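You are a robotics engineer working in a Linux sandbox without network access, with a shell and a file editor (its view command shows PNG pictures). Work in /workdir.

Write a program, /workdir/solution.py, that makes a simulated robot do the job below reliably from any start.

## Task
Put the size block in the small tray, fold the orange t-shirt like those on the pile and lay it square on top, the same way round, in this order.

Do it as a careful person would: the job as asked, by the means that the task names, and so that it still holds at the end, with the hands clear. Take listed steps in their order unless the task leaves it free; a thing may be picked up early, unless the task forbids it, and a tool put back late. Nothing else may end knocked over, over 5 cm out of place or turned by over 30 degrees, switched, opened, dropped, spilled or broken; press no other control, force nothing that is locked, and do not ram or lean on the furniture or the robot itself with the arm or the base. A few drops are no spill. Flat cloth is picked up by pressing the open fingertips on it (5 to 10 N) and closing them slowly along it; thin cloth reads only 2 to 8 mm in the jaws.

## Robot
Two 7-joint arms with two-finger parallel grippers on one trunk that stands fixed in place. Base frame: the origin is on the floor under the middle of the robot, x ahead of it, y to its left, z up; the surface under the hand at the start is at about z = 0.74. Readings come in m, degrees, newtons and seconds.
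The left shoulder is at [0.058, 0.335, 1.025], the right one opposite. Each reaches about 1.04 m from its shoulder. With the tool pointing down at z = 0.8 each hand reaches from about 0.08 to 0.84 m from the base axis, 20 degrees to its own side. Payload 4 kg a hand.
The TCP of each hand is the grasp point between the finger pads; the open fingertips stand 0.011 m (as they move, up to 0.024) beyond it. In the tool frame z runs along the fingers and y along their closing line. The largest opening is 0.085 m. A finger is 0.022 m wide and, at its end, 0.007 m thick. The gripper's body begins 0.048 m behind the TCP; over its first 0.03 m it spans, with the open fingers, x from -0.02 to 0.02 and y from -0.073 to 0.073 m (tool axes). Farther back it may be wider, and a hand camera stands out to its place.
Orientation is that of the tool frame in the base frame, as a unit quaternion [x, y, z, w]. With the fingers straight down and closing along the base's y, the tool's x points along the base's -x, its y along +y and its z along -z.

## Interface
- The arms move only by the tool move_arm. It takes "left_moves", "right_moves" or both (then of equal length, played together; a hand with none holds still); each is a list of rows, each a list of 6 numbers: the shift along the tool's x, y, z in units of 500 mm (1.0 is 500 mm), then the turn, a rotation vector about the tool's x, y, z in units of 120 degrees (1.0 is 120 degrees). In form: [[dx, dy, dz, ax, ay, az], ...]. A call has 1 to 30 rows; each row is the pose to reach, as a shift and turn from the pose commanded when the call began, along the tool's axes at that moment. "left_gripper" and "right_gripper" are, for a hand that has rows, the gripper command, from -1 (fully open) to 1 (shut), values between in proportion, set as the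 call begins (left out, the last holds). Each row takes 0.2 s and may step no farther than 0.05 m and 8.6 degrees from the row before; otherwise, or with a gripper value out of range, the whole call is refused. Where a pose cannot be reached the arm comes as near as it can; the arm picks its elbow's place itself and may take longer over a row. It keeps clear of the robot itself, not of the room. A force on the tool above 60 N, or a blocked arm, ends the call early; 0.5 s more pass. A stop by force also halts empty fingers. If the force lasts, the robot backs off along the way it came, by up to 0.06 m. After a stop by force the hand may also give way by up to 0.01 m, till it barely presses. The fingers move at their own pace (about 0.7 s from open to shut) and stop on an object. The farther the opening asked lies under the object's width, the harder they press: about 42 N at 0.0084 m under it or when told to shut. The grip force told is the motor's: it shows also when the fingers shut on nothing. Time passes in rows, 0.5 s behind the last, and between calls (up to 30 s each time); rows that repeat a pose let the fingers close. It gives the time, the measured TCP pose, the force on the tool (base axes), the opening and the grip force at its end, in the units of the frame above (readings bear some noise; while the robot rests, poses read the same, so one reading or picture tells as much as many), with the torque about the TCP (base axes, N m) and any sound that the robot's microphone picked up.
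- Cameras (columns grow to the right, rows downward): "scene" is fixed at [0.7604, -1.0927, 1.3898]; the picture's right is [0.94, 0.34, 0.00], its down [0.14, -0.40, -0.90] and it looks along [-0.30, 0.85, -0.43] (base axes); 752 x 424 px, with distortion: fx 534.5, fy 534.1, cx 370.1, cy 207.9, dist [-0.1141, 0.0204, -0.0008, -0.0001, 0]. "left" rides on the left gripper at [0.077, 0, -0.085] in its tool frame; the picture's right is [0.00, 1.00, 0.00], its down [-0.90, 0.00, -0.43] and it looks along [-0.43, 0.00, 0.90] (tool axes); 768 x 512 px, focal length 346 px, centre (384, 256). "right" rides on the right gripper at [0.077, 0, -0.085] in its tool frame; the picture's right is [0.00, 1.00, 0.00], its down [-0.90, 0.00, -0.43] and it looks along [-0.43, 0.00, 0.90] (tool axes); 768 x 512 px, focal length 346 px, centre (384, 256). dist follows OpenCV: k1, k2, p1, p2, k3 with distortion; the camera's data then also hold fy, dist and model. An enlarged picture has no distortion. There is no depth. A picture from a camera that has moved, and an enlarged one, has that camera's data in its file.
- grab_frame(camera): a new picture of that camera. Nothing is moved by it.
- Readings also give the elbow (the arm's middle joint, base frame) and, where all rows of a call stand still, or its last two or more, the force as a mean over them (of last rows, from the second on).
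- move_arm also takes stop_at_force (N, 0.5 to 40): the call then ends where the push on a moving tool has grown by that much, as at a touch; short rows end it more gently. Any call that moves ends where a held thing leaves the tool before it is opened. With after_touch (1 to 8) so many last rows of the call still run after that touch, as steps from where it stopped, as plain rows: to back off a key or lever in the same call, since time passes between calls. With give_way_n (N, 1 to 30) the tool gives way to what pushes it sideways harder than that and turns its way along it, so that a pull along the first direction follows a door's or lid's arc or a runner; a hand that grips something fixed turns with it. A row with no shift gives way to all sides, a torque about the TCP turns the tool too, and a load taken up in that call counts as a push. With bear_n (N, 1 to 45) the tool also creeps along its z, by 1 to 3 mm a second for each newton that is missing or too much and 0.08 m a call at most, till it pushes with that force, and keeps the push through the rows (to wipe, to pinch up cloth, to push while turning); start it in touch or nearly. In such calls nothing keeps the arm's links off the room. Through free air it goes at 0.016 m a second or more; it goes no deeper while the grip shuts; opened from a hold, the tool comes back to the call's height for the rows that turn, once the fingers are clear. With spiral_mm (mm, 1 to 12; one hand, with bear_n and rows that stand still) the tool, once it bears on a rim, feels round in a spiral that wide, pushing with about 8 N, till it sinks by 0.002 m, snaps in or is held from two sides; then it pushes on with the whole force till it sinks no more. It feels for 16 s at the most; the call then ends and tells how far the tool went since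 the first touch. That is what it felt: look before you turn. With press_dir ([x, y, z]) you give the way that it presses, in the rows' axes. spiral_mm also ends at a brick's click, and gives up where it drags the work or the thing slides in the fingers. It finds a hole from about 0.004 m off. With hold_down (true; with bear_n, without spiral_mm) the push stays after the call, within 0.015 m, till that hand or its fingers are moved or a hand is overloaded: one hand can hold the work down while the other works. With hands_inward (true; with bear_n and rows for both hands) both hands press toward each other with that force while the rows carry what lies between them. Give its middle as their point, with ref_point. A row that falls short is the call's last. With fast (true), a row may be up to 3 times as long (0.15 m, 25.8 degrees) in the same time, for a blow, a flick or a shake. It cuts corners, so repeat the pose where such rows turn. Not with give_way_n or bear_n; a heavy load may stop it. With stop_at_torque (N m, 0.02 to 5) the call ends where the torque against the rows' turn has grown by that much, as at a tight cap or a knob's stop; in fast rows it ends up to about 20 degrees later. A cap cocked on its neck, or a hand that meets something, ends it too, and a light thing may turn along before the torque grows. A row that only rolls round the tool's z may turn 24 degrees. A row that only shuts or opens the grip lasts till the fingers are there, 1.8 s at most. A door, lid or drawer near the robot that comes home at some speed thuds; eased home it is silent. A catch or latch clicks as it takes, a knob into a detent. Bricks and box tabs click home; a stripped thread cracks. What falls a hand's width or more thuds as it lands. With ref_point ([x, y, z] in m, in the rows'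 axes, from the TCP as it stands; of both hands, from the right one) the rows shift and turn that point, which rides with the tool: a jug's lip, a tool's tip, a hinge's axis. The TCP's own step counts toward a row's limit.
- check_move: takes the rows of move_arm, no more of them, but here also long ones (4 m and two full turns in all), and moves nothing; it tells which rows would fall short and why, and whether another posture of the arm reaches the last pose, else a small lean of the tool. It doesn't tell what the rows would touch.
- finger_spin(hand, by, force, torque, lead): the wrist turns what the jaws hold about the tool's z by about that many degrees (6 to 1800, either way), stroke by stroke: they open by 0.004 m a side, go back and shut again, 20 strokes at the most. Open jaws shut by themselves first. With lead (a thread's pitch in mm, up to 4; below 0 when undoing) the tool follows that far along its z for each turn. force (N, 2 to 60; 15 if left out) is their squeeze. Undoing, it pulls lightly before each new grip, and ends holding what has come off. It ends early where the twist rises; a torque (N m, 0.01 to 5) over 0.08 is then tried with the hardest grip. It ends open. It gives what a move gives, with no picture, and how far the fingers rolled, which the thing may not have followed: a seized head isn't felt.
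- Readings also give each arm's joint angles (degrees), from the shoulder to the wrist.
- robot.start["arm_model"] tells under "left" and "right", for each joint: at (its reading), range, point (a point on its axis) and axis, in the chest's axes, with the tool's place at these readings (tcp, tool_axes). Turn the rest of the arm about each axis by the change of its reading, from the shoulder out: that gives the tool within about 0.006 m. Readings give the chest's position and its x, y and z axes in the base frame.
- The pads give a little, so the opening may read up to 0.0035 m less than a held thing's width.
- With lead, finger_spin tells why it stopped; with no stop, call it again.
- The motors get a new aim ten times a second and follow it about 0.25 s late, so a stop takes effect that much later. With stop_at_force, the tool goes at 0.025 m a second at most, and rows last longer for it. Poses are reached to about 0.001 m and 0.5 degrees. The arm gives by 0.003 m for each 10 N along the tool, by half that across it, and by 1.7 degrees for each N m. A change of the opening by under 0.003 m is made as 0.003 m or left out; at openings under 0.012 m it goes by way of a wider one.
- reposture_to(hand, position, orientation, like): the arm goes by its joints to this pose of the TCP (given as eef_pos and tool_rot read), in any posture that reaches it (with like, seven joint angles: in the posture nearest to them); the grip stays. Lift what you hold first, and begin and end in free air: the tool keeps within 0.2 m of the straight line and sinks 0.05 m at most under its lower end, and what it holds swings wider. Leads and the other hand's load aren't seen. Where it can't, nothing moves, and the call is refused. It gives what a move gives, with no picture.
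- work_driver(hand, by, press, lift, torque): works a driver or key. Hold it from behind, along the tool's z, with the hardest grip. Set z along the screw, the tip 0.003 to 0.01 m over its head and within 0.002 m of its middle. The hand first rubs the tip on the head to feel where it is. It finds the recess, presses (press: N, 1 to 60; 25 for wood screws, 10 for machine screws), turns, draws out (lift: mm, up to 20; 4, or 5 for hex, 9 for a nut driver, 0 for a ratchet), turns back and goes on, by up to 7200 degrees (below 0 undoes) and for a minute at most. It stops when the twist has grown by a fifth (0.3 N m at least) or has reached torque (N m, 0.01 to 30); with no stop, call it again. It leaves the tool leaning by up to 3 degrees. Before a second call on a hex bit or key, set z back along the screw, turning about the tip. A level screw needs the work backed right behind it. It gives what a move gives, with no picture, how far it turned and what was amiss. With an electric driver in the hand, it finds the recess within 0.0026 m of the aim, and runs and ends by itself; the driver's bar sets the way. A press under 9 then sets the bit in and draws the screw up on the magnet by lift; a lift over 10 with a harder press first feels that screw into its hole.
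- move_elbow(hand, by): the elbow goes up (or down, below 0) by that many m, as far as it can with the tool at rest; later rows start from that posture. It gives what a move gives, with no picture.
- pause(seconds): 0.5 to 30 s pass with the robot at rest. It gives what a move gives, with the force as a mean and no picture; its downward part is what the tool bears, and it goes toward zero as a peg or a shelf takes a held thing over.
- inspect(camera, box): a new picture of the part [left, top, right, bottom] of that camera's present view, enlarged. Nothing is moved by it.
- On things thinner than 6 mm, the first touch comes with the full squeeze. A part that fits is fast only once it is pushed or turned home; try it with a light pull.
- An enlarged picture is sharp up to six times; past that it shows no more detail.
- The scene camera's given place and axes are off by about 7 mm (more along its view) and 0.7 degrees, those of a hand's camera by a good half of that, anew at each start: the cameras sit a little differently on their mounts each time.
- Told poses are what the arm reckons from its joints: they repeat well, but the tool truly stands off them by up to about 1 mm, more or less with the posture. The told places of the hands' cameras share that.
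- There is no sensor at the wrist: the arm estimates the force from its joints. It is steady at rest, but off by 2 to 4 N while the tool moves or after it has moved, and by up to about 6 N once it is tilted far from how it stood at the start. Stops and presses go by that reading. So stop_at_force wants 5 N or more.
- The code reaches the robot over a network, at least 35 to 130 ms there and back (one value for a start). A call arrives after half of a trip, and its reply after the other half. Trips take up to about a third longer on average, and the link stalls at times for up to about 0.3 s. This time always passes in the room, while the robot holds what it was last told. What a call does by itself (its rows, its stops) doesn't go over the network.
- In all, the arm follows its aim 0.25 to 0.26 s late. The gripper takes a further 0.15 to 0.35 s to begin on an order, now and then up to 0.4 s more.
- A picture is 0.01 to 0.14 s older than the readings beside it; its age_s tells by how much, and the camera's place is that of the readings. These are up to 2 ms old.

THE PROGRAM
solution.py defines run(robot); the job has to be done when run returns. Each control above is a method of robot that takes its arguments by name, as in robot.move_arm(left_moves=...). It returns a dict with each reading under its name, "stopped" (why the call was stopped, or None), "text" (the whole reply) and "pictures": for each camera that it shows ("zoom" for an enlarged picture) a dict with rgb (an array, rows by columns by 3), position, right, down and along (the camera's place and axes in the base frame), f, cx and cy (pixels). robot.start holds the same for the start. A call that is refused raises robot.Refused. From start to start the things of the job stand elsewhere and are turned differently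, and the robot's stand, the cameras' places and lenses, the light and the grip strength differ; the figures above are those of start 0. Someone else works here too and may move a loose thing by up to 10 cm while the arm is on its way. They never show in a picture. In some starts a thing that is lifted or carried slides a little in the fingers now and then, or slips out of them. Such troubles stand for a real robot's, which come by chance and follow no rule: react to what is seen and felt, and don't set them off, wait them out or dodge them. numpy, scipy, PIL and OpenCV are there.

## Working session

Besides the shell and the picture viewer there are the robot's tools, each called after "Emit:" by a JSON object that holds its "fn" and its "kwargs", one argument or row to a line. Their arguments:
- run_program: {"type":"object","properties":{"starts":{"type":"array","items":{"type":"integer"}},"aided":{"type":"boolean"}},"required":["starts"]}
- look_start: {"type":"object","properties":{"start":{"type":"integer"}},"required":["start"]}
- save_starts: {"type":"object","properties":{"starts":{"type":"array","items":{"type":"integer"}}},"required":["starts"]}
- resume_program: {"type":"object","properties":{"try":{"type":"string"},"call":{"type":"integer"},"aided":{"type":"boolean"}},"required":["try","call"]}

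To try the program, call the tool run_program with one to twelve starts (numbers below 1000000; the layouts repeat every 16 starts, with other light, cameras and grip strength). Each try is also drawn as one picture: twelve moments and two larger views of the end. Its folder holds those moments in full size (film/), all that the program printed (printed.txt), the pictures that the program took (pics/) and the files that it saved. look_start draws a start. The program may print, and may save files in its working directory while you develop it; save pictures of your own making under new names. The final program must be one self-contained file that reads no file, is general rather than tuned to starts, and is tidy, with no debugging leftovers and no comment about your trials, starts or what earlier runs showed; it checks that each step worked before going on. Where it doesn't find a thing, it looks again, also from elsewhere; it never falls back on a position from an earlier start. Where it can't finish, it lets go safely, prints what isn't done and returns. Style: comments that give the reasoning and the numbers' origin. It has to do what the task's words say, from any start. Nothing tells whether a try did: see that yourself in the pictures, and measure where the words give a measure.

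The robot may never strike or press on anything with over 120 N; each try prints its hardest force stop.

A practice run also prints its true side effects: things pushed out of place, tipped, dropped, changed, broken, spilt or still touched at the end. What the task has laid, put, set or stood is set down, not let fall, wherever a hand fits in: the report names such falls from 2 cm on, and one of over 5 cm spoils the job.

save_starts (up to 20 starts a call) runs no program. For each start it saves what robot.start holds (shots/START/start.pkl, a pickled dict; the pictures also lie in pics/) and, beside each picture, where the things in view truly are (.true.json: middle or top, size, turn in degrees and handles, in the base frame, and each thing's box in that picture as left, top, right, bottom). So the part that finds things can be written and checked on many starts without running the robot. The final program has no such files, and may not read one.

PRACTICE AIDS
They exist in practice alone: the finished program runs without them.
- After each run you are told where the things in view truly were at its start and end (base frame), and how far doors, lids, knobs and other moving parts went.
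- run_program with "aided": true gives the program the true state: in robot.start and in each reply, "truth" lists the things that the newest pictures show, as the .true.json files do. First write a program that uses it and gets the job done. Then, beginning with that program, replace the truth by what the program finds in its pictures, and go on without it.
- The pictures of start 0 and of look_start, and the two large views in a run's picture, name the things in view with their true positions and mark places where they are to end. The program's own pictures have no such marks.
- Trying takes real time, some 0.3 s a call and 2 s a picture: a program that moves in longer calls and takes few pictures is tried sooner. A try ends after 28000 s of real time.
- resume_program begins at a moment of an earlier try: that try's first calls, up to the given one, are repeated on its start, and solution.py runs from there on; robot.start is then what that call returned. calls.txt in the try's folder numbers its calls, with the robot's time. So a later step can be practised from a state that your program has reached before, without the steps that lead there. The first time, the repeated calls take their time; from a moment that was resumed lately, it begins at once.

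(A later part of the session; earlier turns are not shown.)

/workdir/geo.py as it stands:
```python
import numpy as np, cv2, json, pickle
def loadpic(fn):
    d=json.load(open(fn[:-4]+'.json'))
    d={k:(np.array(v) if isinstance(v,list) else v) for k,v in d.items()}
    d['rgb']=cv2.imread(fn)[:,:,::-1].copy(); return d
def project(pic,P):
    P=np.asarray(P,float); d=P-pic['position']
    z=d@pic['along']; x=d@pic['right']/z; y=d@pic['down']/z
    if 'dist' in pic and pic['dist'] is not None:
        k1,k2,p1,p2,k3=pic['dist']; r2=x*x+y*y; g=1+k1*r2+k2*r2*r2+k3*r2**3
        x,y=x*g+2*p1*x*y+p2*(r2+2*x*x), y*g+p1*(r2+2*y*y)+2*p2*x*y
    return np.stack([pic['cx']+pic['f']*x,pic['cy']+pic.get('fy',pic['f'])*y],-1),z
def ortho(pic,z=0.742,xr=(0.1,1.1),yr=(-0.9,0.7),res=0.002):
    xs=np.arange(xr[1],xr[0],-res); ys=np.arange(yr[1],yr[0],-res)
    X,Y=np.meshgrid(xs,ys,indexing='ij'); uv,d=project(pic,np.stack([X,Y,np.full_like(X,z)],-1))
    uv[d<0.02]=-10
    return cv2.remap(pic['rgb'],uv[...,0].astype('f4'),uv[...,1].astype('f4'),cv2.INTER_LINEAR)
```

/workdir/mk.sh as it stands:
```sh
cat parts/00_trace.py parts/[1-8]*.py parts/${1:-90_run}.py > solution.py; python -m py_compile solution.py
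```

```bash
cd /workdir && sh mk.sh && timeout 500 python smoke.py 2>&1 | tail -30
```

```text
SHIRT area 0.030 front 0 wing 0.0100 amiss 0.1041 pose [ 0.284 -0.396] 70.1 span 0.013 -0.187 truth None
tip [ 0.542 -0.182] 0
TRAIL [ 0.397 -0.129] None
  taut 0.4721736347984722 0.5281890923306295 [0, 0, 0] [0, 0, 0]
SHIRT area 0.103 front 506 wing 0.0036 amiss 0.0539 pose [0.531 0.193] -134.1 span 0.265 -0.224 truth None
shoulders {'left': array([0.401, 0.254]), 'right': array([0.598, 0.032])} 131.53380393856384 90 {'left': (np.float64(-15.466196061436221), 15), 'right': (np.float64(98.53380393856384), 20)} [43. 83.]
SHIRT area 0.152 front 0 wing 0.0052 amiss 0.0051 pose [ 0.272 -0.006] 1.2 span 0.259 -0.205 truth None
shoulders {'left': array([0.337, 0.156]), 'right': array([ 0.346, -0.165])} 91.68534474176312 90 {'left': (np.float64(-121.31465525823688), 20), 'right': (np.float64(124.68534474176312), 20)} [-23.  17.]
SHIRT area 0.162 front 0 wing 0.0060 amiss 0.0012 pose [0.267 0.021] -3.8 span 0.223 -0.223 truth None
SMOOTH ['left', 'right']
SHIRT area 0.162 front 0 wing 0.0060 amiss 0.0012 pose [0.267 0.021] -3.8 span 0.223 -0.223 truth None
side left tip [0.09  0.203] corner [0.476 0.158] {'left': (np.float64(-3.7849582527709345), 20), 'right': (np.float64(16.215041747229066), 35)} {'left': 0.0, 'right': np.float64(-40.0)}
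CREASE left 0.004300667946731229
side right tip [ 0.103 -0.203] corner [ 0.492 -0.158] {'right': (np.float64(-3.7849582527709345), 20), 'left': (np.float64(-23.784958252770934), 35)} {'right': 0.0, 'left': np.float64(40.0)}
CREASE right 0.0006814408640838793
tray [0.469 0.376] -179.65474010504118 goal [0.472 0.219] 26.777293950088612
  close look [0.469 0.376] (array([0.472, 0.219]), 26.66093536136539, array([0.054, 0.045]))
  close look [0.472 0.219] (array([0.472, 0.219]), 26.7859143459694, array([0.054, 0.045]))
  tray grip 0.01 -63.2140856540306 (np.float64(0.0), np.float64(-0.0524391662015027)) 10 -0.008620395880782894
tray [0.472 0.219] 26.777293950088612 goal [0.472 0.219] 26.777293950088612
tray [0.472 0.219] 27.081920133164594 [0.056 0.046] block [0.472 0.219] 116.94041208937324 [0.025 0.02 ] 0.019999999999999997
STRIP [ 0.523 -0.001] -4.057519043191235 [0.449 0.191] out 0.014533570098049509 0.23784975154853874 {'left': array([-0.211,  0.07 ]), 'right': array([-0.207, -0.07 ])} {'left': 25, 'right': 25}
pile [ 0.591 -0.425] 164.23223656856862 [0.112 0.102] 1057 [ 0.552 -0.408] 0.06600473426569334
BUNDLE [ 0.618 -0.007] -1.94677805003829 fit [0.182 0.19 ] extent [0.188 0.193] out [-0.002 -0.002] [0.004 0.002] fill 0.946 print 1197 [0.107 0.01 ] truth None
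VIEWS None
END 1051 [-0.023  0.001] [-0.006 -0.011] [-0.003  0.006] None
VIEWS None
END 1051 [-0.023  0.001] [-0.006 -0.011] [-0.003  0.006] None
END 1051 [-0.023  0.001] [-0.006 -0.011] [-0.003  0.006] None
shorts []
```

Emit:
{"fn": "run_program", "kwargs": {
  "starts": [120,121,122,123,124,125,126,127,128,129,130,131],
  "aided": true
}}

```text
start 120: the program ran to its end; ended at 1149 s after 565 calls; force stops 1, the hardest at 60 N; side effects: none; picture: runs/027_start120/film.png
truly, at the start (base frame, m): size block middle [0.461, -0.421, 0.811], turned -98.0 degrees; tee dish top [0.396, 0.263, 0.744], turned 2.0 degrees; orange t-shirt middle [0.496, -0.068, 0.773], its own corners (two of the hem, then the upper outer ends) [[0.457, -0.102, 0.775], [0.455, -0.077, 0.741], [0.515, -0.032, 0.741], [0.481, -0.187, 0.751]], the middle of its top edge [0.553, -0.094, 0.742], 17% lying open; folded orange t-shirt middle [0.486, -0.425, 0.792], turned -105.0 degrees; small tray middle [0.396, 0.263, 0.748], turned 2.0 degrees; folded orange t-shirt middle [0.487, -0.438, 0.771], turned -104.0 degrees; folded orange t-shirt middle [0.494, -0.432, 0.75], turned -107.0 degrees
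truly, at the end (base frame, m): size block middle [0.398, 0.263, 0.753], turned 1.0 degrees; tee dish top [0.397, 0.263, 0.744], turned 2.0 degrees; orange t-shirt middle [0.475, -0.42, 0.813], its own corners (two of the hem, then the upper outer ends) [[0.568, -0.434, 0.804], [0.52, -0.498, 0.811], [0.523, -0.412, 0.812], [0.542, -0.464, 0.811]], the middle of its top edge [0.602, -0.459, 0.803], 29% lying open; folded orange t-shirt middle [0.487, -0.425, 0.792], turned -105.0 degrees; folded orange t-shirt middle [0.487, -0.438, 0.771], turned -104.0 degrees; folded orange t-shirt middle [0.494, -0.432, 0.75], turned -107.0 degrees

start 121: the program ran to its end; ended at 998 s after 505 calls; force stops 0; side effects: none; picture: runs/027_start121/film.png
truly, at the start (base frame, m): size block middle [0.515, -0.54, 0.811], turned -72.0 degrees; tee dish top [0.365, 0.067, 0.744], turned 23.0 degrees; orange t-shirt middle [0.426, -0.18, 0.773], its own corners (two of the hem, then the upper outer ends) [[0.41, -0.229, 0.775], [0.396, -0.208, 0.741], [0.425, -0.139, 0.741], [0.474, -0.29, 0.751]], the middle of its top edge [0.489, -0.173, 0.742], 17% lying open; folded orange t-shirt middle [0.54, -0.532, 0.792], turned -80.0 degrees; folded orange t-shirt middle [0.547, -0.533, 0.771], turned -79.0 degrees; small tray middle [0.365, 0.067, 0.748], turned 23.0 degrees; folded orange t-shirt middle [0.551, -0.526, 0.75], turned -81.0 degrees
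truly, at the end (base frame, m): size block middle [0.358, 0.073, 0.753], turned -68.0 degrees; tee dish top [0.36, 0.071, 0.744], turned 23.0 degrees; orange t-shirt middle [0.415, -0.166, 0.752], its own corners (two of the hem, then the upper outer ends) [[0.388, 0.049, 0.779], [0.548, 0.034, 0.742], [0.538, -0.298, 0.741], [0.32, -0.308, 0.769]], the middle of its top edge [0.343, -0.332, 0.744], 51% lying open; folded orange t-shirt middle [0.54, -0.532, 0.792], turned -80.0 degrees; folded orange t-shirt middle [0.547, -0.533, 0.771], turned -79.0 degrees; folded orange t-shirt middle [0.551, -0.526, 0.75], turned -81.0 degrees
Stopped: the shirt could not be spread out.
Not done: the shirt is not folded neatly onto the pile.

start 122: the program ran to its end; ended at 1029 s after 503 calls; force stops 0; side effects: none; picture: runs/027_start122/film.png
truly, at the start (base frame, m): size block middle [0.568, -0.42, 0.811], turned -97.0 degrees; tee dish top [0.475, 0.221, 0.744], turned 27.0 degrees; orange t-shirt middle [0.501, -0.061, 0.773], its own corners (two of the hem, then the upper outer ends) [[0.473, -0.104, 0.775], [0.465, -0.081, 0.741], [0.509, -0.021, 0.741], [0.521, -0.179, 0.751]], the middle of its top edge [0.564, -0.069, 0.742], 18% lying open; folded orange t-shirt middle [0.593, -0.424, 0.792], turned -105.0 degrees; folded orange t-shirt middle [0.594, -0.438, 0.771], turned -103.0 degrees; small tray middle [0.475, 0.221, 0.748], turned 27.0 degrees; folded orange t-shirt middle [0.601, -0.431, 0.75], turned -106.0 degrees
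truly, at the end (base frame, m): size block middle [0.481, 0.213, 0.753], turned -63.0 degrees; tee dish top [0.481, 0.216, 0.744], turned 27.0 degrees; orange t-shirt middle [0.493, 0.008, 0.746], its own corners (two of the hem, then the upper outer ends) [[0.748, 0.161, 0.742], [0.726, -0.172, 0.747], [0.364, -0.217, 0.745], [0.424, 0.198, 0.754]], the middle of its top edge [0.298, 0.02, 0.742], 85% lying open; folded orange t-shirt middle [0.594, -0.424, 0.792], turned -105.0 degrees; folded orange t-shirt middle [0.594, -0.438, 0.771], turned -103.0 degrees; folded orange t-shirt middle [0.601, -0.431, 0.75], turned -106.0 degrees
Stopped: the shirt could not be spread out.
Not done: the shirt is not folded neatly onto the pile.

start 123: the program ran to its end; ended at 998 s after 497 calls; force stops 0; side effects: none; picture: runs/027_start123/film.png
truly, at the start (base frame, m): size block middle [0.563, -0.338, 0.811], turned -88.0 degrees; tee dish top [0.601, 0.315, 0.744], turned 30.0 degrees; orange t-shirt middle [0.538, -0.094, 0.773], its own corners (two of the hem, then the upper outer ends) [[0.515, -0.14, 0.775], [0.503, -0.118, 0.741], [0.542, -0.054, 0.741], [0.57, -0.21, 0.751]], the middle of its top edge [0.601, -0.096, 0.742], 18% lying open; folded orange t-shirt middle [0.589, -0.337, 0.792], turned -96.0 degrees; folded orange t-shirt middle [0.591, -0.348, 0.771], turned -95.0 degrees; folded orange t-shirt middle [0.597, -0.345, 0.75], turned -97.0 degrees; small tray middle [0.601, 0.315, 0.748], turned 30.0 degrees
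truly, at the end (base frame, m): size block middle [0.601, 0.316, 0.753], turned -60.0 degrees; tee dish top [0.6, 0.314, 0.744], turned 30.0 degrees; orange t-shirt middle [0.543, 0.11, 0.746], its own corners (two of the hem, then the upper outer ends) [[0.738, 0.308, 0.743], [0.763, -0.027, 0.745], [0.446, -0.166, 0.756], [0.469, 0.335, 0.748]], the middle of its top edge [0.552, 0.092, 0.746], 66% lying open; folded orange t-shirt middle [0.564, -0.325, 0.792], turned -89.0 degrees; folded orange t-shirt middle [0.583, -0.325, 0.771], turned -90.0 degrees; folded orange t-shirt middle [0.592, -0.325, 0.75], turned -94.0 degrees
Stopped: the shirt could not be spread out.
Not done: the shirt is not folded neatly onto the pile.

start 124: the program ran to its end; ended at 923 s after 445 calls; force stops 2, the hardest at 60 N; side effects: none; picture: runs/027_start124/film.png
truly, at the start (base frame, m): size block middle [0.591, -0.412, 0.811], turned -106.0 degrees; tee dish top [0.607, 0.243, 0.744], turned 5.0 degrees; orange t-shirt middle [0.711, -0.076, 0.773], its own corners (two of the hem, then the upper outer ends) [[0.67, -0.107, 0.775], [0.67, -0.082, 0.741], [0.733, -0.042, 0.741], [0.689, -0.194, 0.751]], the middle of its top edge [0.767, -0.106, 0.742], 17% lying open; folded orange t-shirt middle [0.615, -0.42, 0.792], turned -114.0 degrees; small tray middle [0.607, 0.243, 0.748], turned 5.0 degrees; folded orange t-shirt middle [0.615, -0.426, 0.771], turned -113.0 degrees; folded orange t-shirt middle [0.622, -0.421, 0.75], turned -116.0 degrees
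truly, at the end (base frame, m): size block middle [0.608, 0.239, 0.753], turned 0.0 degrees; tee dish top [0.61, 0.241, 0.744], turned 4.0 degrees; orange t-shirt middle [0.645, 0.028, 0.746], its own corners (two of the hem, then the upper outer ends) [[0.901, 0.193, 0.746], [0.873, -0.116, 0.742], [0.516, -0.112, 0.743], [0.577, 0.156, 0.769]], the middle of its top edge [0.433, 0.025, 0.742], 82% lying open; folded orange t-shirt middle [0.615, -0.42, 0.792], turned -114.0 degrees; folded orange t-shirt middle [0.615, -0.426, 0.771], turned -113.0 degrees; folded orange t-shirt middle [0.622, -0.421, 0.75], turned -116.0 degrees
Stopped: the shirt could not be spread out.
Not done: the shirt is not folded neatly onto the pile.

start 125: the program ran to its end; ended at 965 s after 473 calls; force stops 0; side effects: none; picture: runs/027_start125/film.png
truly, at the start (base frame, m): size block middle [0.531, -0.399, 0.811], turned -74.0 degrees; tee dish top [0.478, 0.225, 0.744], turned -11.0 degrees; orange t-shirt middle [0.529, -0.011, 0.773], its own corners (two of the hem, then the upper outer ends) [[0.51, -0.059, 0.775], [0.497, -0.037, 0.741], [0.53, 0.03, 0.741], [0.57, -0.123, 0.751]], the middle of its top edge [0.592, -0.008, 0.742], 17% lying open; small tray middle [0.478, 0.225, 0.748], turned -11.0 degrees; folded orange t-shirt middle [0.556, -0.393, 0.792], turned -82.0 degrees; folded orange t-shirt middle [0.562, -0.393, 0.771], turned -80.0 degrees; folded orange t-shirt middle [0.567, -0.386, 0.75], turned -83.0 degrees
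truly, at the end (base frame, m): size block middle [0.482, 0.224, 0.753], turned -12.0 degrees; tee dish top [0.481, 0.226, 0.744], turned -10.0 degrees; orange t-shirt middle [0.49, 0.012, 0.745], its own corners (two of the hem, then the upper outer ends) [[0.737, 0.163, 0.749], [0.732, -0.159, 0.742], [0.434, -0.16, 0.759], [0.434, 0.187, 0.758]], the middle of its top edge [0.281, 0.019, 0.742], 84% lying open; folded orange t-shirt middle [0.556, -0.393, 0.792], turned -82.0 degrees; folded orange t-shirt middle [0.562, -0.393, 0.771], turned -80.0 degrees; folded orange t-shirt middle [0.567, -0.386, 0.75], turned -83.0 degrees
Stopped: the shirt could not be spread out.
Not done: the shirt is not folded neatly onto the pile.

start 126: the program ran to its end; ended at 966 s after 467 calls; force stops 0; side effects: none; picture: runs/027_start126/film.png
truly, at the start (base frame, m): size block middle [0.687, -0.393, 0.811], turned -67.0 degrees; tee dish top [0.591, 0.211, 0.744], turned 7.0 degrees; orange t-shirt middle [0.666, -0.119, 0.773], its own corners (two of the hem, then the upper outer ends) [[0.632, -0.158, 0.775], [0.627, -0.133, 0.741], [0.681, -0.081, 0.741], [0.667, -0.239, 0.751]], the middle of its top edge [0.726, -0.137, 0.742], 18% lying open; small tray middle [0.591, 0.211, 0.748], turned 7.0 degrees
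truly, at the end (base frame, m): tee dish top [0.592, 0.211, 0.744], turned 7.0 degrees; orange t-shirt middle [0.612, 0.045, 0.748], its own corners (two of the hem, then the upper outer ends) [[0.817, 0.234, 0.742], [0.877, -0.091, 0.747], [0.541, -0.177, 0.741], [0.478, 0.213, 0.774]], the middle of its top edge [0.436, 0.026, 0.748], 79% lying open; folded orange t-shirt middle [0.711, -0.384, 0.792], turned -75.0 degrees; folded orange t-shirt middle [0.717, -0.385, 0.771], turned -74.0 degrees; folded orange t-shirt middle [0.721, -0.377, 0.75], turned -76.0 degrees
Stopped: the shirt could not be spread out.
Not done: the shirt is not folded neatly onto the pile; the table is not tidied (the tray was not found).

start 127: the program ran to its end; ended at 961 s after 477 calls; force stops 1, the hardest at 60 N; side effects: none; picture: runs/027_start127/film.png
truly, at the start (base frame, m): size block middle [0.629, -0.484, 0.811], turned -74.0 degrees; tee dish top [0.568, 0.302, 0.744], turned -32.0 degrees; orange t-shirt middle [0.584, -0.053, 0.773], its own corners (two of the hem, then the upper outer ends) [[0.544, -0.085, 0.775], [0.543, -0.06, 0.741], [0.606, -0.018, 0.741], [0.563, -0.171, 0.751]], the middle of its top edge [0.64, -0.082, 0.742], 18% lying open; small tray middle [0.568, 0.302, 0.748], turned -32.0 degrees; folded orange t-shirt middle [0.654, -0.477, 0.792], turned -82.0 degrees; folded orange t-shirt middle [0.66, -0.477, 0.771], turned -81.0 degrees; folded orange t-shirt middle [0.665, -0.471, 0.75], turned -83.0 degrees
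truly, at the end (base frame, m): size block middle [0.566, 0.3, 0.753], turned -32.0 degrees; tee dish top [0.565, 0.301, 0.744], turned -32.0 degrees; orange t-shirt middle [0.552, -0.047, 0.745], its own corners (two of the hem, then the upper outer ends) [[0.779, 0.145, 0.746], [0.8, -0.165, 0.742], [0.508, -0.193, 0.761], [0.476, 0.049, 0.76]], the middle of its top edge [0.344, -0.068, 0.742], 83% lying open; folded orange t-shirt middle [0.654, -0.477, 0.792], turned -82.0 degrees; folded orange t-shirt middle [0.66, -0.477, 0.771], turned -81.0 degrees; folded orange t-shirt middle [0.665, -0.471, 0.75], turned -83.0 degrees; engraved caddy wall middle [0.55, -1.105, 0.777], turned -90.0 degrees; caddy end wall middle [0.495, -1.105, 0.78], turned -90.0 degrees; engraved caddy wall middle [0.605, -1.105, 0.777], turned -90.0 degrees; caddy end wall middle [0.44, -1.105, 0.78], turned -90.0 degrees
Stopped: the shirt could not be spread out.
Not done: the shirt is not folded neatly onto the pile.

start 128: the program ran to its end; ended at 914 s after 443 calls; force stops 1, the hardest at 60 N; side effects: none; picture: runs/027_start128/film.png
truly, at the start (base frame, m): size block middle [0.549, -0.363, 0.811], turned -60.0 degrees; tee dish top [0.448, 0.259, 0.744], turned -38.0 degrees; orange t-shirt middle [0.632, -0.028, 0.773], its own corners (two of the hem, then the upper outer ends) [[0.619, -0.078, 0.775], [0.604, -0.059, 0.741], [0.629, 0.012, 0.741], [0.687, -0.135, 0.751]], the middle of its top edge [0.695, -0.018, 0.742], 17% lying open; folded orange t-shirt middle [0.571, -0.35, 0.792], turned -68.0 degrees; folded orange t-shirt middle [0.578, -0.356, 0.771], turned -67.0 degrees; folded orange t-shirt middle [0.581, -0.347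, 0.75], turned -70.0 degrees; small tray middle [0.448, 0.259, 0.748], turned -38.0 degrees
truly, at the end (base frame, m): size block middle [0.451, 0.259, 0.753], turned -38.0 degrees; tee dish top [0.451, 0.259, 0.744], turned -37.0 degrees; orange t-shirt middle [0.482, 0.033, 0.758], its own corners (two of the hem, then the upper outer ends) [[0.443, 0.207, 0.742], [0.53, 0.078, 0.742], [0.525, -0.225, 0.741], [0.436, 0.171, 0.761]], the middle of its top edge [0.485, -0.013, 0.747], 32% lying open; folded orange t-shirt middle [0.565, -0.332, 0.792], turned -69.0 degrees; folded orange t-shirt middle [0.575, -0.346, 0.771], turned -68.0 degrees; folded orange t-shirt middle [0.581, -0.347, 0.75], turned -70.0 degrees
Stopped: the shirt could not be spread out.
Not done: the shirt is not folded neatly onto the pile.

start 129: the program ran to its end; ended at 999 s after 470 calls; force stops 1, the hardest at 60 N; side effects: none; picture: runs/027_start129/film.png
truly, at the start (base frame, m): size block middle [0.522, -0.317, 0.811], turned -107.0 degrees; tee dish top [0.512, 0.411, 0.744], turned 18.0 degrees; orange t-shirt middle [0.617, 0.048, 0.773], its own corners (two of the hem, then the upper outer ends) [[0.606, -0.002, 0.775], [0.59, 0.017, 0.741], [0.611, 0.088, 0.741], [0.677, -0.056, 0.751]], the middle of its top edge [0.679, 0.062, 0.742], 17% lying open; folded orange t-shirt middle [0.547, -0.325, 0.792], turned -115.0 degrees; folded orange t-shirt middle [0.546, -0.331, 0.771], turned -114.0 degrees; folded orange t-shirt middle [0.554, -0.325, 0.75], turned -117.0 degrees; small tray middle [0.512, 0.411, 0.748], turned 18.0 degrees
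truly, at the end (base frame, m): size block middle [0.514, 0.406, 0.753], turned -65.0 degrees; tee dish top [0.516, 0.405, 0.744], turned 17.0 degrees; orange t-shirt middle [0.601, 0.12, 0.745], its own corners (two of the hem, then the upper outer ends) [[0.833, 0.304, 0.743], [0.85, -0.015, 0.742], [0.562, -0.027, 0.763], [0.54, 0.292, 0.772]], the middle of its top edge [0.387, 0.1, 0.742], 85% lying open; folded orange t-shirt middle [0.547, -0.326, 0.792], turned -115.0 degrees; folded orange t-shirt middle [0.546, -0.331, 0.771], turned -114.0 degrees; folded orange t-shirt middle [0.554, -0.325, 0.75], turned -117.0 degrees
Stopped: the shirt could not be spread out.
Not done: the shirt is not folded neatly onto the pile.

start 130: the program ran to its end; ended at 1153 s after 528 calls; force stops 0; side effects: none; picture: runs/027_start130/film.png
truly, at the start (base frame, m): size block middle [0.434, -0.326, 0.811], turned -96.0 degrees; tee dish top [0.333, 0.297, 0.744], turned 6.0 degrees; orange t-shirt middle [0.477, 0.123, 0.773], its own corners (two of the hem, then the upper outer ends) [[0.442, 0.085, 0.775], [0.438, 0.109, 0.741], [0.493, 0.16, 0.741], [0.476, 0.003, 0.751]], the middle of its top edge [0.537, 0.103, 0.742], 18% lying open; folded orange t-shirt middle [0.46, -0.329, 0.792], turned -104.0 degrees; folded orange t-shirt middle [0.46, -0.344, 0.771], turned -103.0 degrees; small tray middle [0.333, 0.297, 0.748], turned 6.0 degrees; folded orange t-shirt middle [0.467, -0.337, 0.75], turned -105.0 degrees
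truly, at the end (base frame, m): size block middle [0.338, 0.295, 0.753], turned -84.0 degrees; tee dish top [0.338, 0.296, 0.744], turned 6.0 degrees; orange t-shirt middle [0.498, 0.118, 0.746], its own corners (two of the hem, then the upper outer ends) [[0.723, 0.3, 0.742], [0.726, -0.037, 0.751], [0.394, -0.106, 0.741], [0.396, 0.297, 0.746]], the middle of its top edge [0.301, 0.112, 0.744], 85% lying open; folded orange t-shirt middle [0.46, -0.329, 0.792], turned -104.0 degrees; folded orange t-shirt middle [0.46, -0.344, 0.771], turned -103.0 degrees; folded orange t-shirt middle [0.467, -0.337, 0.75], turned -105.0 degrees
Stopped: the shirt could not be spread out.
Not done: the shirt is not folded neatly onto the pile.

start 131: the program ran to its end; ended at 967 s after 491 calls; force stops 1, the hardest at 60 N; side effects: none; picture: runs/027_start131/film.png
truly, at the start (base frame, m): size block middle [0.498, -0.567, 0.811], turned -58.0 degrees; tee dish top [0.442, 0.114, 0.744], turned -14.0 degrees; orange t-shirt middle [0.489, -0.071, 0.773], its own corners (two of the hem, then the upper outer ends) [[0.465, -0.117, 0.775], [0.454, -0.095, 0.741], [0.494, -0.031, 0.741], [0.52, -0.187, 0.751]], the middle of its top edge [0.552, -0.074, 0.742], 17% lying open; small tray middle [0.442, 0.114, 0.748], turned -14.0 degrees; folded orange t-shirt middle [0.52, -0.554, 0.792], turned -66.0 degrees; folded orange t-shirt middle [0.526, -0.559, 0.771], turned -65.0 degrees; folded orange t-shirt middle [0.529, -0.551, 0.75], turned -67.0 degrees
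truly, at the end (base frame, m): size block middle [0.443, 0.113, 0.753], turned 77.0 degrees; tee dish top [0.442, 0.115, 0.744], turned -14.0 degrees; orange t-shirt middle [0.483, -0.098, 0.746], its own corners (two of the hem, then the upper outer ends) [[0.713, 0.083, 0.743], [0.722, -0.228, 0.749], [0.404, -0.33, 0.749], [0.39, 0.056, 0.741]], the middle of its top edge [0.293, -0.121, 0.745], 82% lying open; folded orange t-shirt middle [0.52, -0.554, 0.792], turned -66.0 degrees; folded orange t-shirt middle [0.526, -0.559, 0.771], turned -65.0 degrees; folded orange t-shirt middle [0.529, -0.551, 0.75], turned -67.0 degrees
Stopped: the shirt could not be spread out.
Not done: the shirt is not folded neatly onto the pile.
```

```bash
cd /workdir && for s in 120 122 125 127 130; do echo == $s; grep -E '^(SHIRT|SMOOTH|SWEEP|trouble|CREASE|STRIP|BUNDLE|END|felt|side|VIEWS)' runs/027_start$s/log.txt | sed -E 's/ truth .*//; s/\{.name.*//'; done
```

```text
== 120
SWEEP 0.012
felt 0.056899999999999964 0.0628
SHIRT area 0.031 front 0 wing 0.0100 amiss 0.1031 pose [ 0.223 -0.267] 51.8 span 0.011 -0.188
SHIRT area 0.099 front 92 wing 0.0021 amiss 0.0481 pose [0.613 0.157] -141.4 span 0.216 -0.273
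SHIRT area 0.155 front 0 wing 0.0067 amiss 0.0019 pose [ 0.273 -0.008] 0.9 span 0.259 -0.203
SMOOTH ['right']
SHIRT area 0.081 front 0 wing 0.0062 amiss 0.0566 pose [ 0.453 -0.327] 82.7 span 0.158 -0.182
SHIRT area 0.116 front 0 wing 0.0019 amiss 0.0444 pose [ 0.567 -0.146] 136.1 span 0.257 -0.266
SHIRT area 0.165 front 0 wing 0.0031 amiss 0.0000 pose [ 0.491 -0.233] 86.9 span 0.223 -0.249
SHIRT area 0.165 front 0 wing 0.0052 amiss 0.0000 pose [0.256 0.012] -4.4 span 0.229 -0.241
SMOOTH ['left', 'right']
SHIRT area 0.120 front 0 wing 0.0058 amiss 0.0239 pose [0.285 0.141] -9.6 span 0.205 -0.179
SHIRT area 0.109 front 434 wing 0.0046 amiss 0.0487 pose [ 0.551 -0.158] 135.2 span 0.238 -0.256
SHIRT area 0.069 front 0 wing 0.0061 amiss 0.0747 pose [ 0.422 -0.218] 116.4 span 0.1 -0.214
trouble the load slipped out of the fingers
SHIRT area 0.038 front 6 wing 0.0076 amiss 0.0993 pose [ 0.779 -0.563] 122.3 span 0.019 -0.213
SHIRT area 0.111 front 1237 wing 0.0020 amiss 0.0472 pose [ 0.551 -0.165] 136.1 span 0.232 -0.266
SHIRT area 0.153 front 0 wing 0.0067 amiss 0.0004 pose [0.264 0.013] 3.1 span 0.198 -0.208
SMOOTH ['left', 'right']
SHIRT area 0.169 front 0 wing 0.0033 amiss 0.0001 pose [0.263 0.005] 4.0 span 0.265 -0.264
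side left tip [0.123 0.261] corner [0.487 0.173] {'left': (np.float64(4.0474584120411805), 20), 'right': (np.float64(24.04745841204118), 35)} {'left': 0.0, 'right': np.float64(-40.0)}
CREASE left 0.0027106403655659667
side right tip [ 0.126 -0.244] corner [ 0.486 -0.136] {'right': (np.float64(4.0474584120411805), 20), 'left': (np.float64(-15.95254158795882), 35)} {'right': 0.0, 'left': np.float64(40.0)}
CREASE right -0.0013303911247935923
STRIP [0.52  0.021] 4.738154339750196 [0.46  0.183] out 0.014097608699886174 0.23588377944375272 {'left': array([-0.207,  0.066]), 'right': array([-0.221, -0.066])} {'left': 25, 'right': 25}
BUNDLE [0.659 0.029] 6.9519743926362025 fit [0.241 0.193] extent [0.251 0.203] out [-0.001 -0.008] [0.009 0.001] fill 0.900 print 1397 [0.106 0.007]
VIEWS 
END 1112 [-0.024  0.003] [-0.01  -0.001] [0.008 0.011] 
VIEWS 
END 1118 [-0.024  0.004] [-0.013 -0.001] [0.009 0.011] 
END 1145 [-0.025  0.005] [-0.015  0.001] [0.01  0.012] 
== 122
SWEEP 0.012
felt 0.058999999999999955 0.06309999999999996
SHIRT area 0.031 front 0 wing 0.0099 amiss 0.1029 pose [ 0.176 -0.076] -12.1 span 0.186 -0.026
SHIRT area 0.101 front 86 wing 0.0027 amiss 0.0495 pose [0.61  0.166] -142.4 span 0.236 -0.266
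SHIRT area 0.153 front 0 wing 0.0064 amiss 0.0014 pose [0.278 0.013] -2.7 span 0.22 -0.193
SMOOTH ['left', 'right']
SHIRT area 0.140 front 0 wing 0.0038 amiss 0.0153 pose [0.238 0.011] -8.7 span 0.24 -0.201
SHIRT area 0.151 front 0 wing 0.0051 amiss 0.0060 pose [0.279 0.046] -4.5 span 0.211 -0.218
SHIRT area 0.154 front 0 wing 0.0069 amiss 0.0062 pose [0.282 0.009] 1.2 span 0.218 -0.202
SHIRT area 0.115 front 0 wing 0.0047 amiss 0.0453 pose [ 0.584 -0.162] 139.8 span 0.258 -0.263
SHIRT area 0.106 front 0 wing 0.0019 amiss 0.0429 pose [ 0.608 -0.15 ] 139.7 span 0.269 -0.195
SHIRT area 0.159 front 0 wing 0.0054 amiss 0.0001 pose [0.512 0.256] -87.4 span 0.197 -0.245
SHIRT area 0.166 front 0 wing 0.0035 amiss 0.0000 pose [0.268 0.009] 0.7 span 0.241 -0.255
SMOOTH ['left', 'right']
SHIRT area 0.080 front 0 wing 0.0075 amiss 0.0573 pose [ 0.548 -0.396] 100.6 span 0.176 -0.182
SHIRT area 0.102 front 0 wing 0.0072 amiss 0.0504 pose [ 0.604 -0.16 ] 137.7 span 0.268 -0.196
SHIRT area 0.120 front 1206 wing 0.0042 amiss 0.0316 pose [ 0.621 -0.13 ] 135.5 span 0.304 -0.19
SHIRT area 0.065 front 0 wing 0.0072 amiss 0.0733 pose [ 0.548 -0.136] 136.2 span 0.233 -0.179
SHIRT area 0.117 front 0 wing 0.0031 amiss 0.0347 pose [0.613 0.176] -135.9 span 0.183 -0.279
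SHIRT area 0.163 front 0 wing 0.0042 amiss 0.0005 pose [ 0.518 -0.237] 88.4 span 0.274 -0.224
trouble the shirt could not be spread out
== 125
SWEEP 0.009
felt 0.06050000000000001 0.06230000000000004
SHIRT area 0.031 front 0 wing 0.0101 amiss 0.1040 pose [ 0.124 -0.024] -9.6 span 0.179 -0.023
SHIRT area 0.104 front 346 wing 0.0021 amiss 0.0507 pose [0.598 0.144] -148.0 span 0.22 -0.288
SHIRT area 0.149 front 0 wing 0.0068 amiss 0.0009 pose [0.27  0.036] -3.2 span 0.207 -0.197
SMOOTH ['left', 'right']
SHIRT area 0.088 front 0 wing 0.0063 amiss 0.0524 pose [0.466 0.236] -83.4 span 0.21 -0.178
SHIRT area 0.111 front 391 wing 0.0023 amiss 0.0477 pose [ 0.568 -0.138] 137.6 span 0.248 -0.269
SHIRT area 0.154 front 0 wing 0.0063 amiss 0.0005 pose [0.276 0.023] 1.8 span 0.205 -0.212
SMOOTH ['left', 'right']
SHIRT area 0.132 front 0 wing 0.0049 amiss 0.0210 pose [0.258 0.084] 4.2 span 0.236 -0.263
SHIRT area 0.117 front 0 wing 0.0027 amiss 0.0329 pose [0.617 0.2  ] -135.2 span 0.189 -0.284
SHIRT area 0.158 front 0 wing 0.0060 amiss 0.0002 pose [ 0.503 -0.232] 86.1 span 0.246 -0.212
SHIRT area 0.159 front 0 wing 0.0062 amiss 0.0000 pose [0.259 0.047] -5.7 span 0.231 -0.214
SMOOTH ['left', 'right']
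SHIRT area 0.108 front 0 wing 0.0051 amiss 0.0345 pose [0.309 0.078] -5.1 span 0.192 -0.169
SHIRT area 0.102 front 168 wing 0.0024 amiss 0.0442 pose [ 0.625 -0.159] 133.8 span 0.264 -0.222
SHIRT area 0.153 front 0 wing 0.0065 amiss 0.0006 pose [0.271 0.011] 4.1 span 0.216 -0.207
SMOOTH ['left', 'right']
SHIRT area 0.127 front 0 wing 0.0045 amiss 0.0222 pose [0.285 0.024] 11.7 span 0.269 -0.211
SHIRT area 0.116 front 0 wing 0.0027 amiss 0.0332 pose [0.615 0.205] -134.4 span 0.19 -0.285
SHIRT area 0.159 front 0 wing 0.0053 amiss 0.0006 pose [ 0.483 -0.221] 84.7 span 0.25 -0.232
trouble the shirt could not be spread out
== 127
SWEEP 0.009
felt 0.05950000000000001 0.06240000000000003
SHIRT area 0.032 front 0 wing 0.0101 amiss 0.1117 pose [0.4   0.058] 9.9 span -0.023 -0.269
SHIRT area 0.106 front 459 wing 0.0012 amiss 0.0513 pose [0.59  0.114] -134.2 span 0.265 -0.237
SHIRT area 0.158 front 0 wing 0.0061 amiss 0.0003 pose [ 0.335 -0.031] -4.6 span 0.2 -0.232
SMOOTH ['left', 'right']
SHIRT area 0.052 front 0 wing 0.0069 amiss 0.0836 pose [ 0.711 -0.346] 158.8 span 0.212 -0.179
SHIRT area 0.078 front 394 wing 0.0081 amiss 0.0614 pose [0.577 0.131] -124.1 span 0.189 -0.198
SHIRT area 0.120 front 0 wing 0.0031 amiss 0.0341 pose [ 0.504 -0.284] 106.6 span 0.147 -0.265
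SHIRT area 0.132 front 0 wing 0.0060 amiss 0.0160 pose [ 0.572 -0.313] 96.8 span 0.177 -0.208
SHIRT area 0.125 front 0 wing 0.0025 amiss 0.0367 pose [ 0.609 -0.212] 134.8 span 0.25 -0.262
SHIRT area 0.157 front 0 wing 0.0051 amiss 0.0016 pose [ 0.541 -0.308] 83.6 span 0.238 -0.211
SHIRT area 0.162 front 0 wing 0.0037 amiss 0.0000 pose [ 0.303 -0.066] -2.1 span 0.258 -0.196
SMOOTH ['right']
SHIRT area 0.133 front 0 wing 0.0068 amiss 0.0147 pose [ 0.304 -0.156] 0.6 span 0.172 -0.206
SHIRT area 0.115 front 0 wing 0.0022 amiss 0.0449 pose [ 0.614 -0.215] 136.9 span 0.245 -0.268
SHIRT area 0.159 front 0 wing 0.0059 amiss 0.0008 pose [ 0.53  -0.308] 83.3 span 0.235 -0.226
SHIRT area 0.163 front 0 wing 0.0035 amiss 0.0000 pose [ 0.299 -0.059] -4.1 span 0.259 -0.207
SMOOTH ['right']
SHIRT area 0.119 front 0 wing 0.0066 amiss 0.0217 pose [ 0.317 -0.225] 10.0 span 0.173 -0.161
SHIRT area 0.122 front 600 wing 0.0021 amiss 0.0325 pose [0.671 0.089] -135.7 span 0.186 -0.307
trouble the shirt could not be spread out
== 130
SWEEP 0.012
felt 0.06279999999999998 0.061999999999999965
SHIRT area 0.031 front 0 wing 0.0100 amiss 0.1012 pose [0.185 0.072] -4.5 span 0.18 -0.051
SHIRT area 0.106 front 487 wing 0.0018 amiss 0.0486 pose [0.552 0.271] -136.1 span 0.266 -0.235
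SHIRT area 0.155 front 0 wing 0.0044 amiss 0.0022 pose [0.283 0.112] -0.6 span 0.251 -0.198
SHIRT area 0.163 front 0 wing 0.0063 amiss 0.0002 pose [0.272 0.103] -0.4 span 0.22 -0.217
SMOOTH ['left', 'right']
SHIRT area 0.139 front 0 wing 0.0044 amiss 0.0167 pose [0.255 0.185] -1.0 span 0.239 -0.254
SHIRT area 0.099 front 0 wing 0.0026 amiss 0.0478 pose [ 0.597 -0.071] 138.6 span 0.263 -0.203
SHIRT area 0.150 front 1316 wing 0.0061 amiss 0.0029 pose [ 0.523 -0.143] 90.5 span 0.203 -0.198
SHIRT area 0.126 front 0 wing 0.0048 amiss 0.0224 pose [ 0.553 -0.135] 97.3 span 0.191 -0.178
SHIRT area 0.052 front 0 wing 0.0088 amiss 0.0915 pose [0.614 0.142] -153.0 span 0.175 -0.339
SHIRT area 0.068 front 0 wing 0.0076 amiss 0.0992 pose [0.311 0.157] -14.0 span 0.202 -0.244
trouble the load slipped out of the fingers
SHIRT area 0.031 front 0 wing 0.0107 amiss 0.1024 pose [ 0.439 -0.225] 66.5 span 0.177 -0.07
SHIRT area 0.114 front 474 wing 0.0026 amiss 0.0471 pose [ 0.57  -0.067] 136.3 span 0.253 -0.267
SHIRT area 0.152 front 0 wing 0.0051 amiss 0.0017 pose [0.287 0.084] 5.8 span 0.201 -0.206
SMOOTH ['left', 'right']
SHIRT area 0.095 front 0 wing 0.0061 amiss 0.0553 pose [0.576 0.421] -108.5 span 0.172 -0.218
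SHIRT area 0.113 front 583 wing 0.0033 amiss 0.0373 pose [0.611 0.253] -136.5 span 0.199 -0.277
SHIRT area 0.155 front 0 wing 0.0043 amiss 0.0035 pose [0.285 0.083] 4.9 span 0.261 -0.209
trouble the shirt could not be spread out
```

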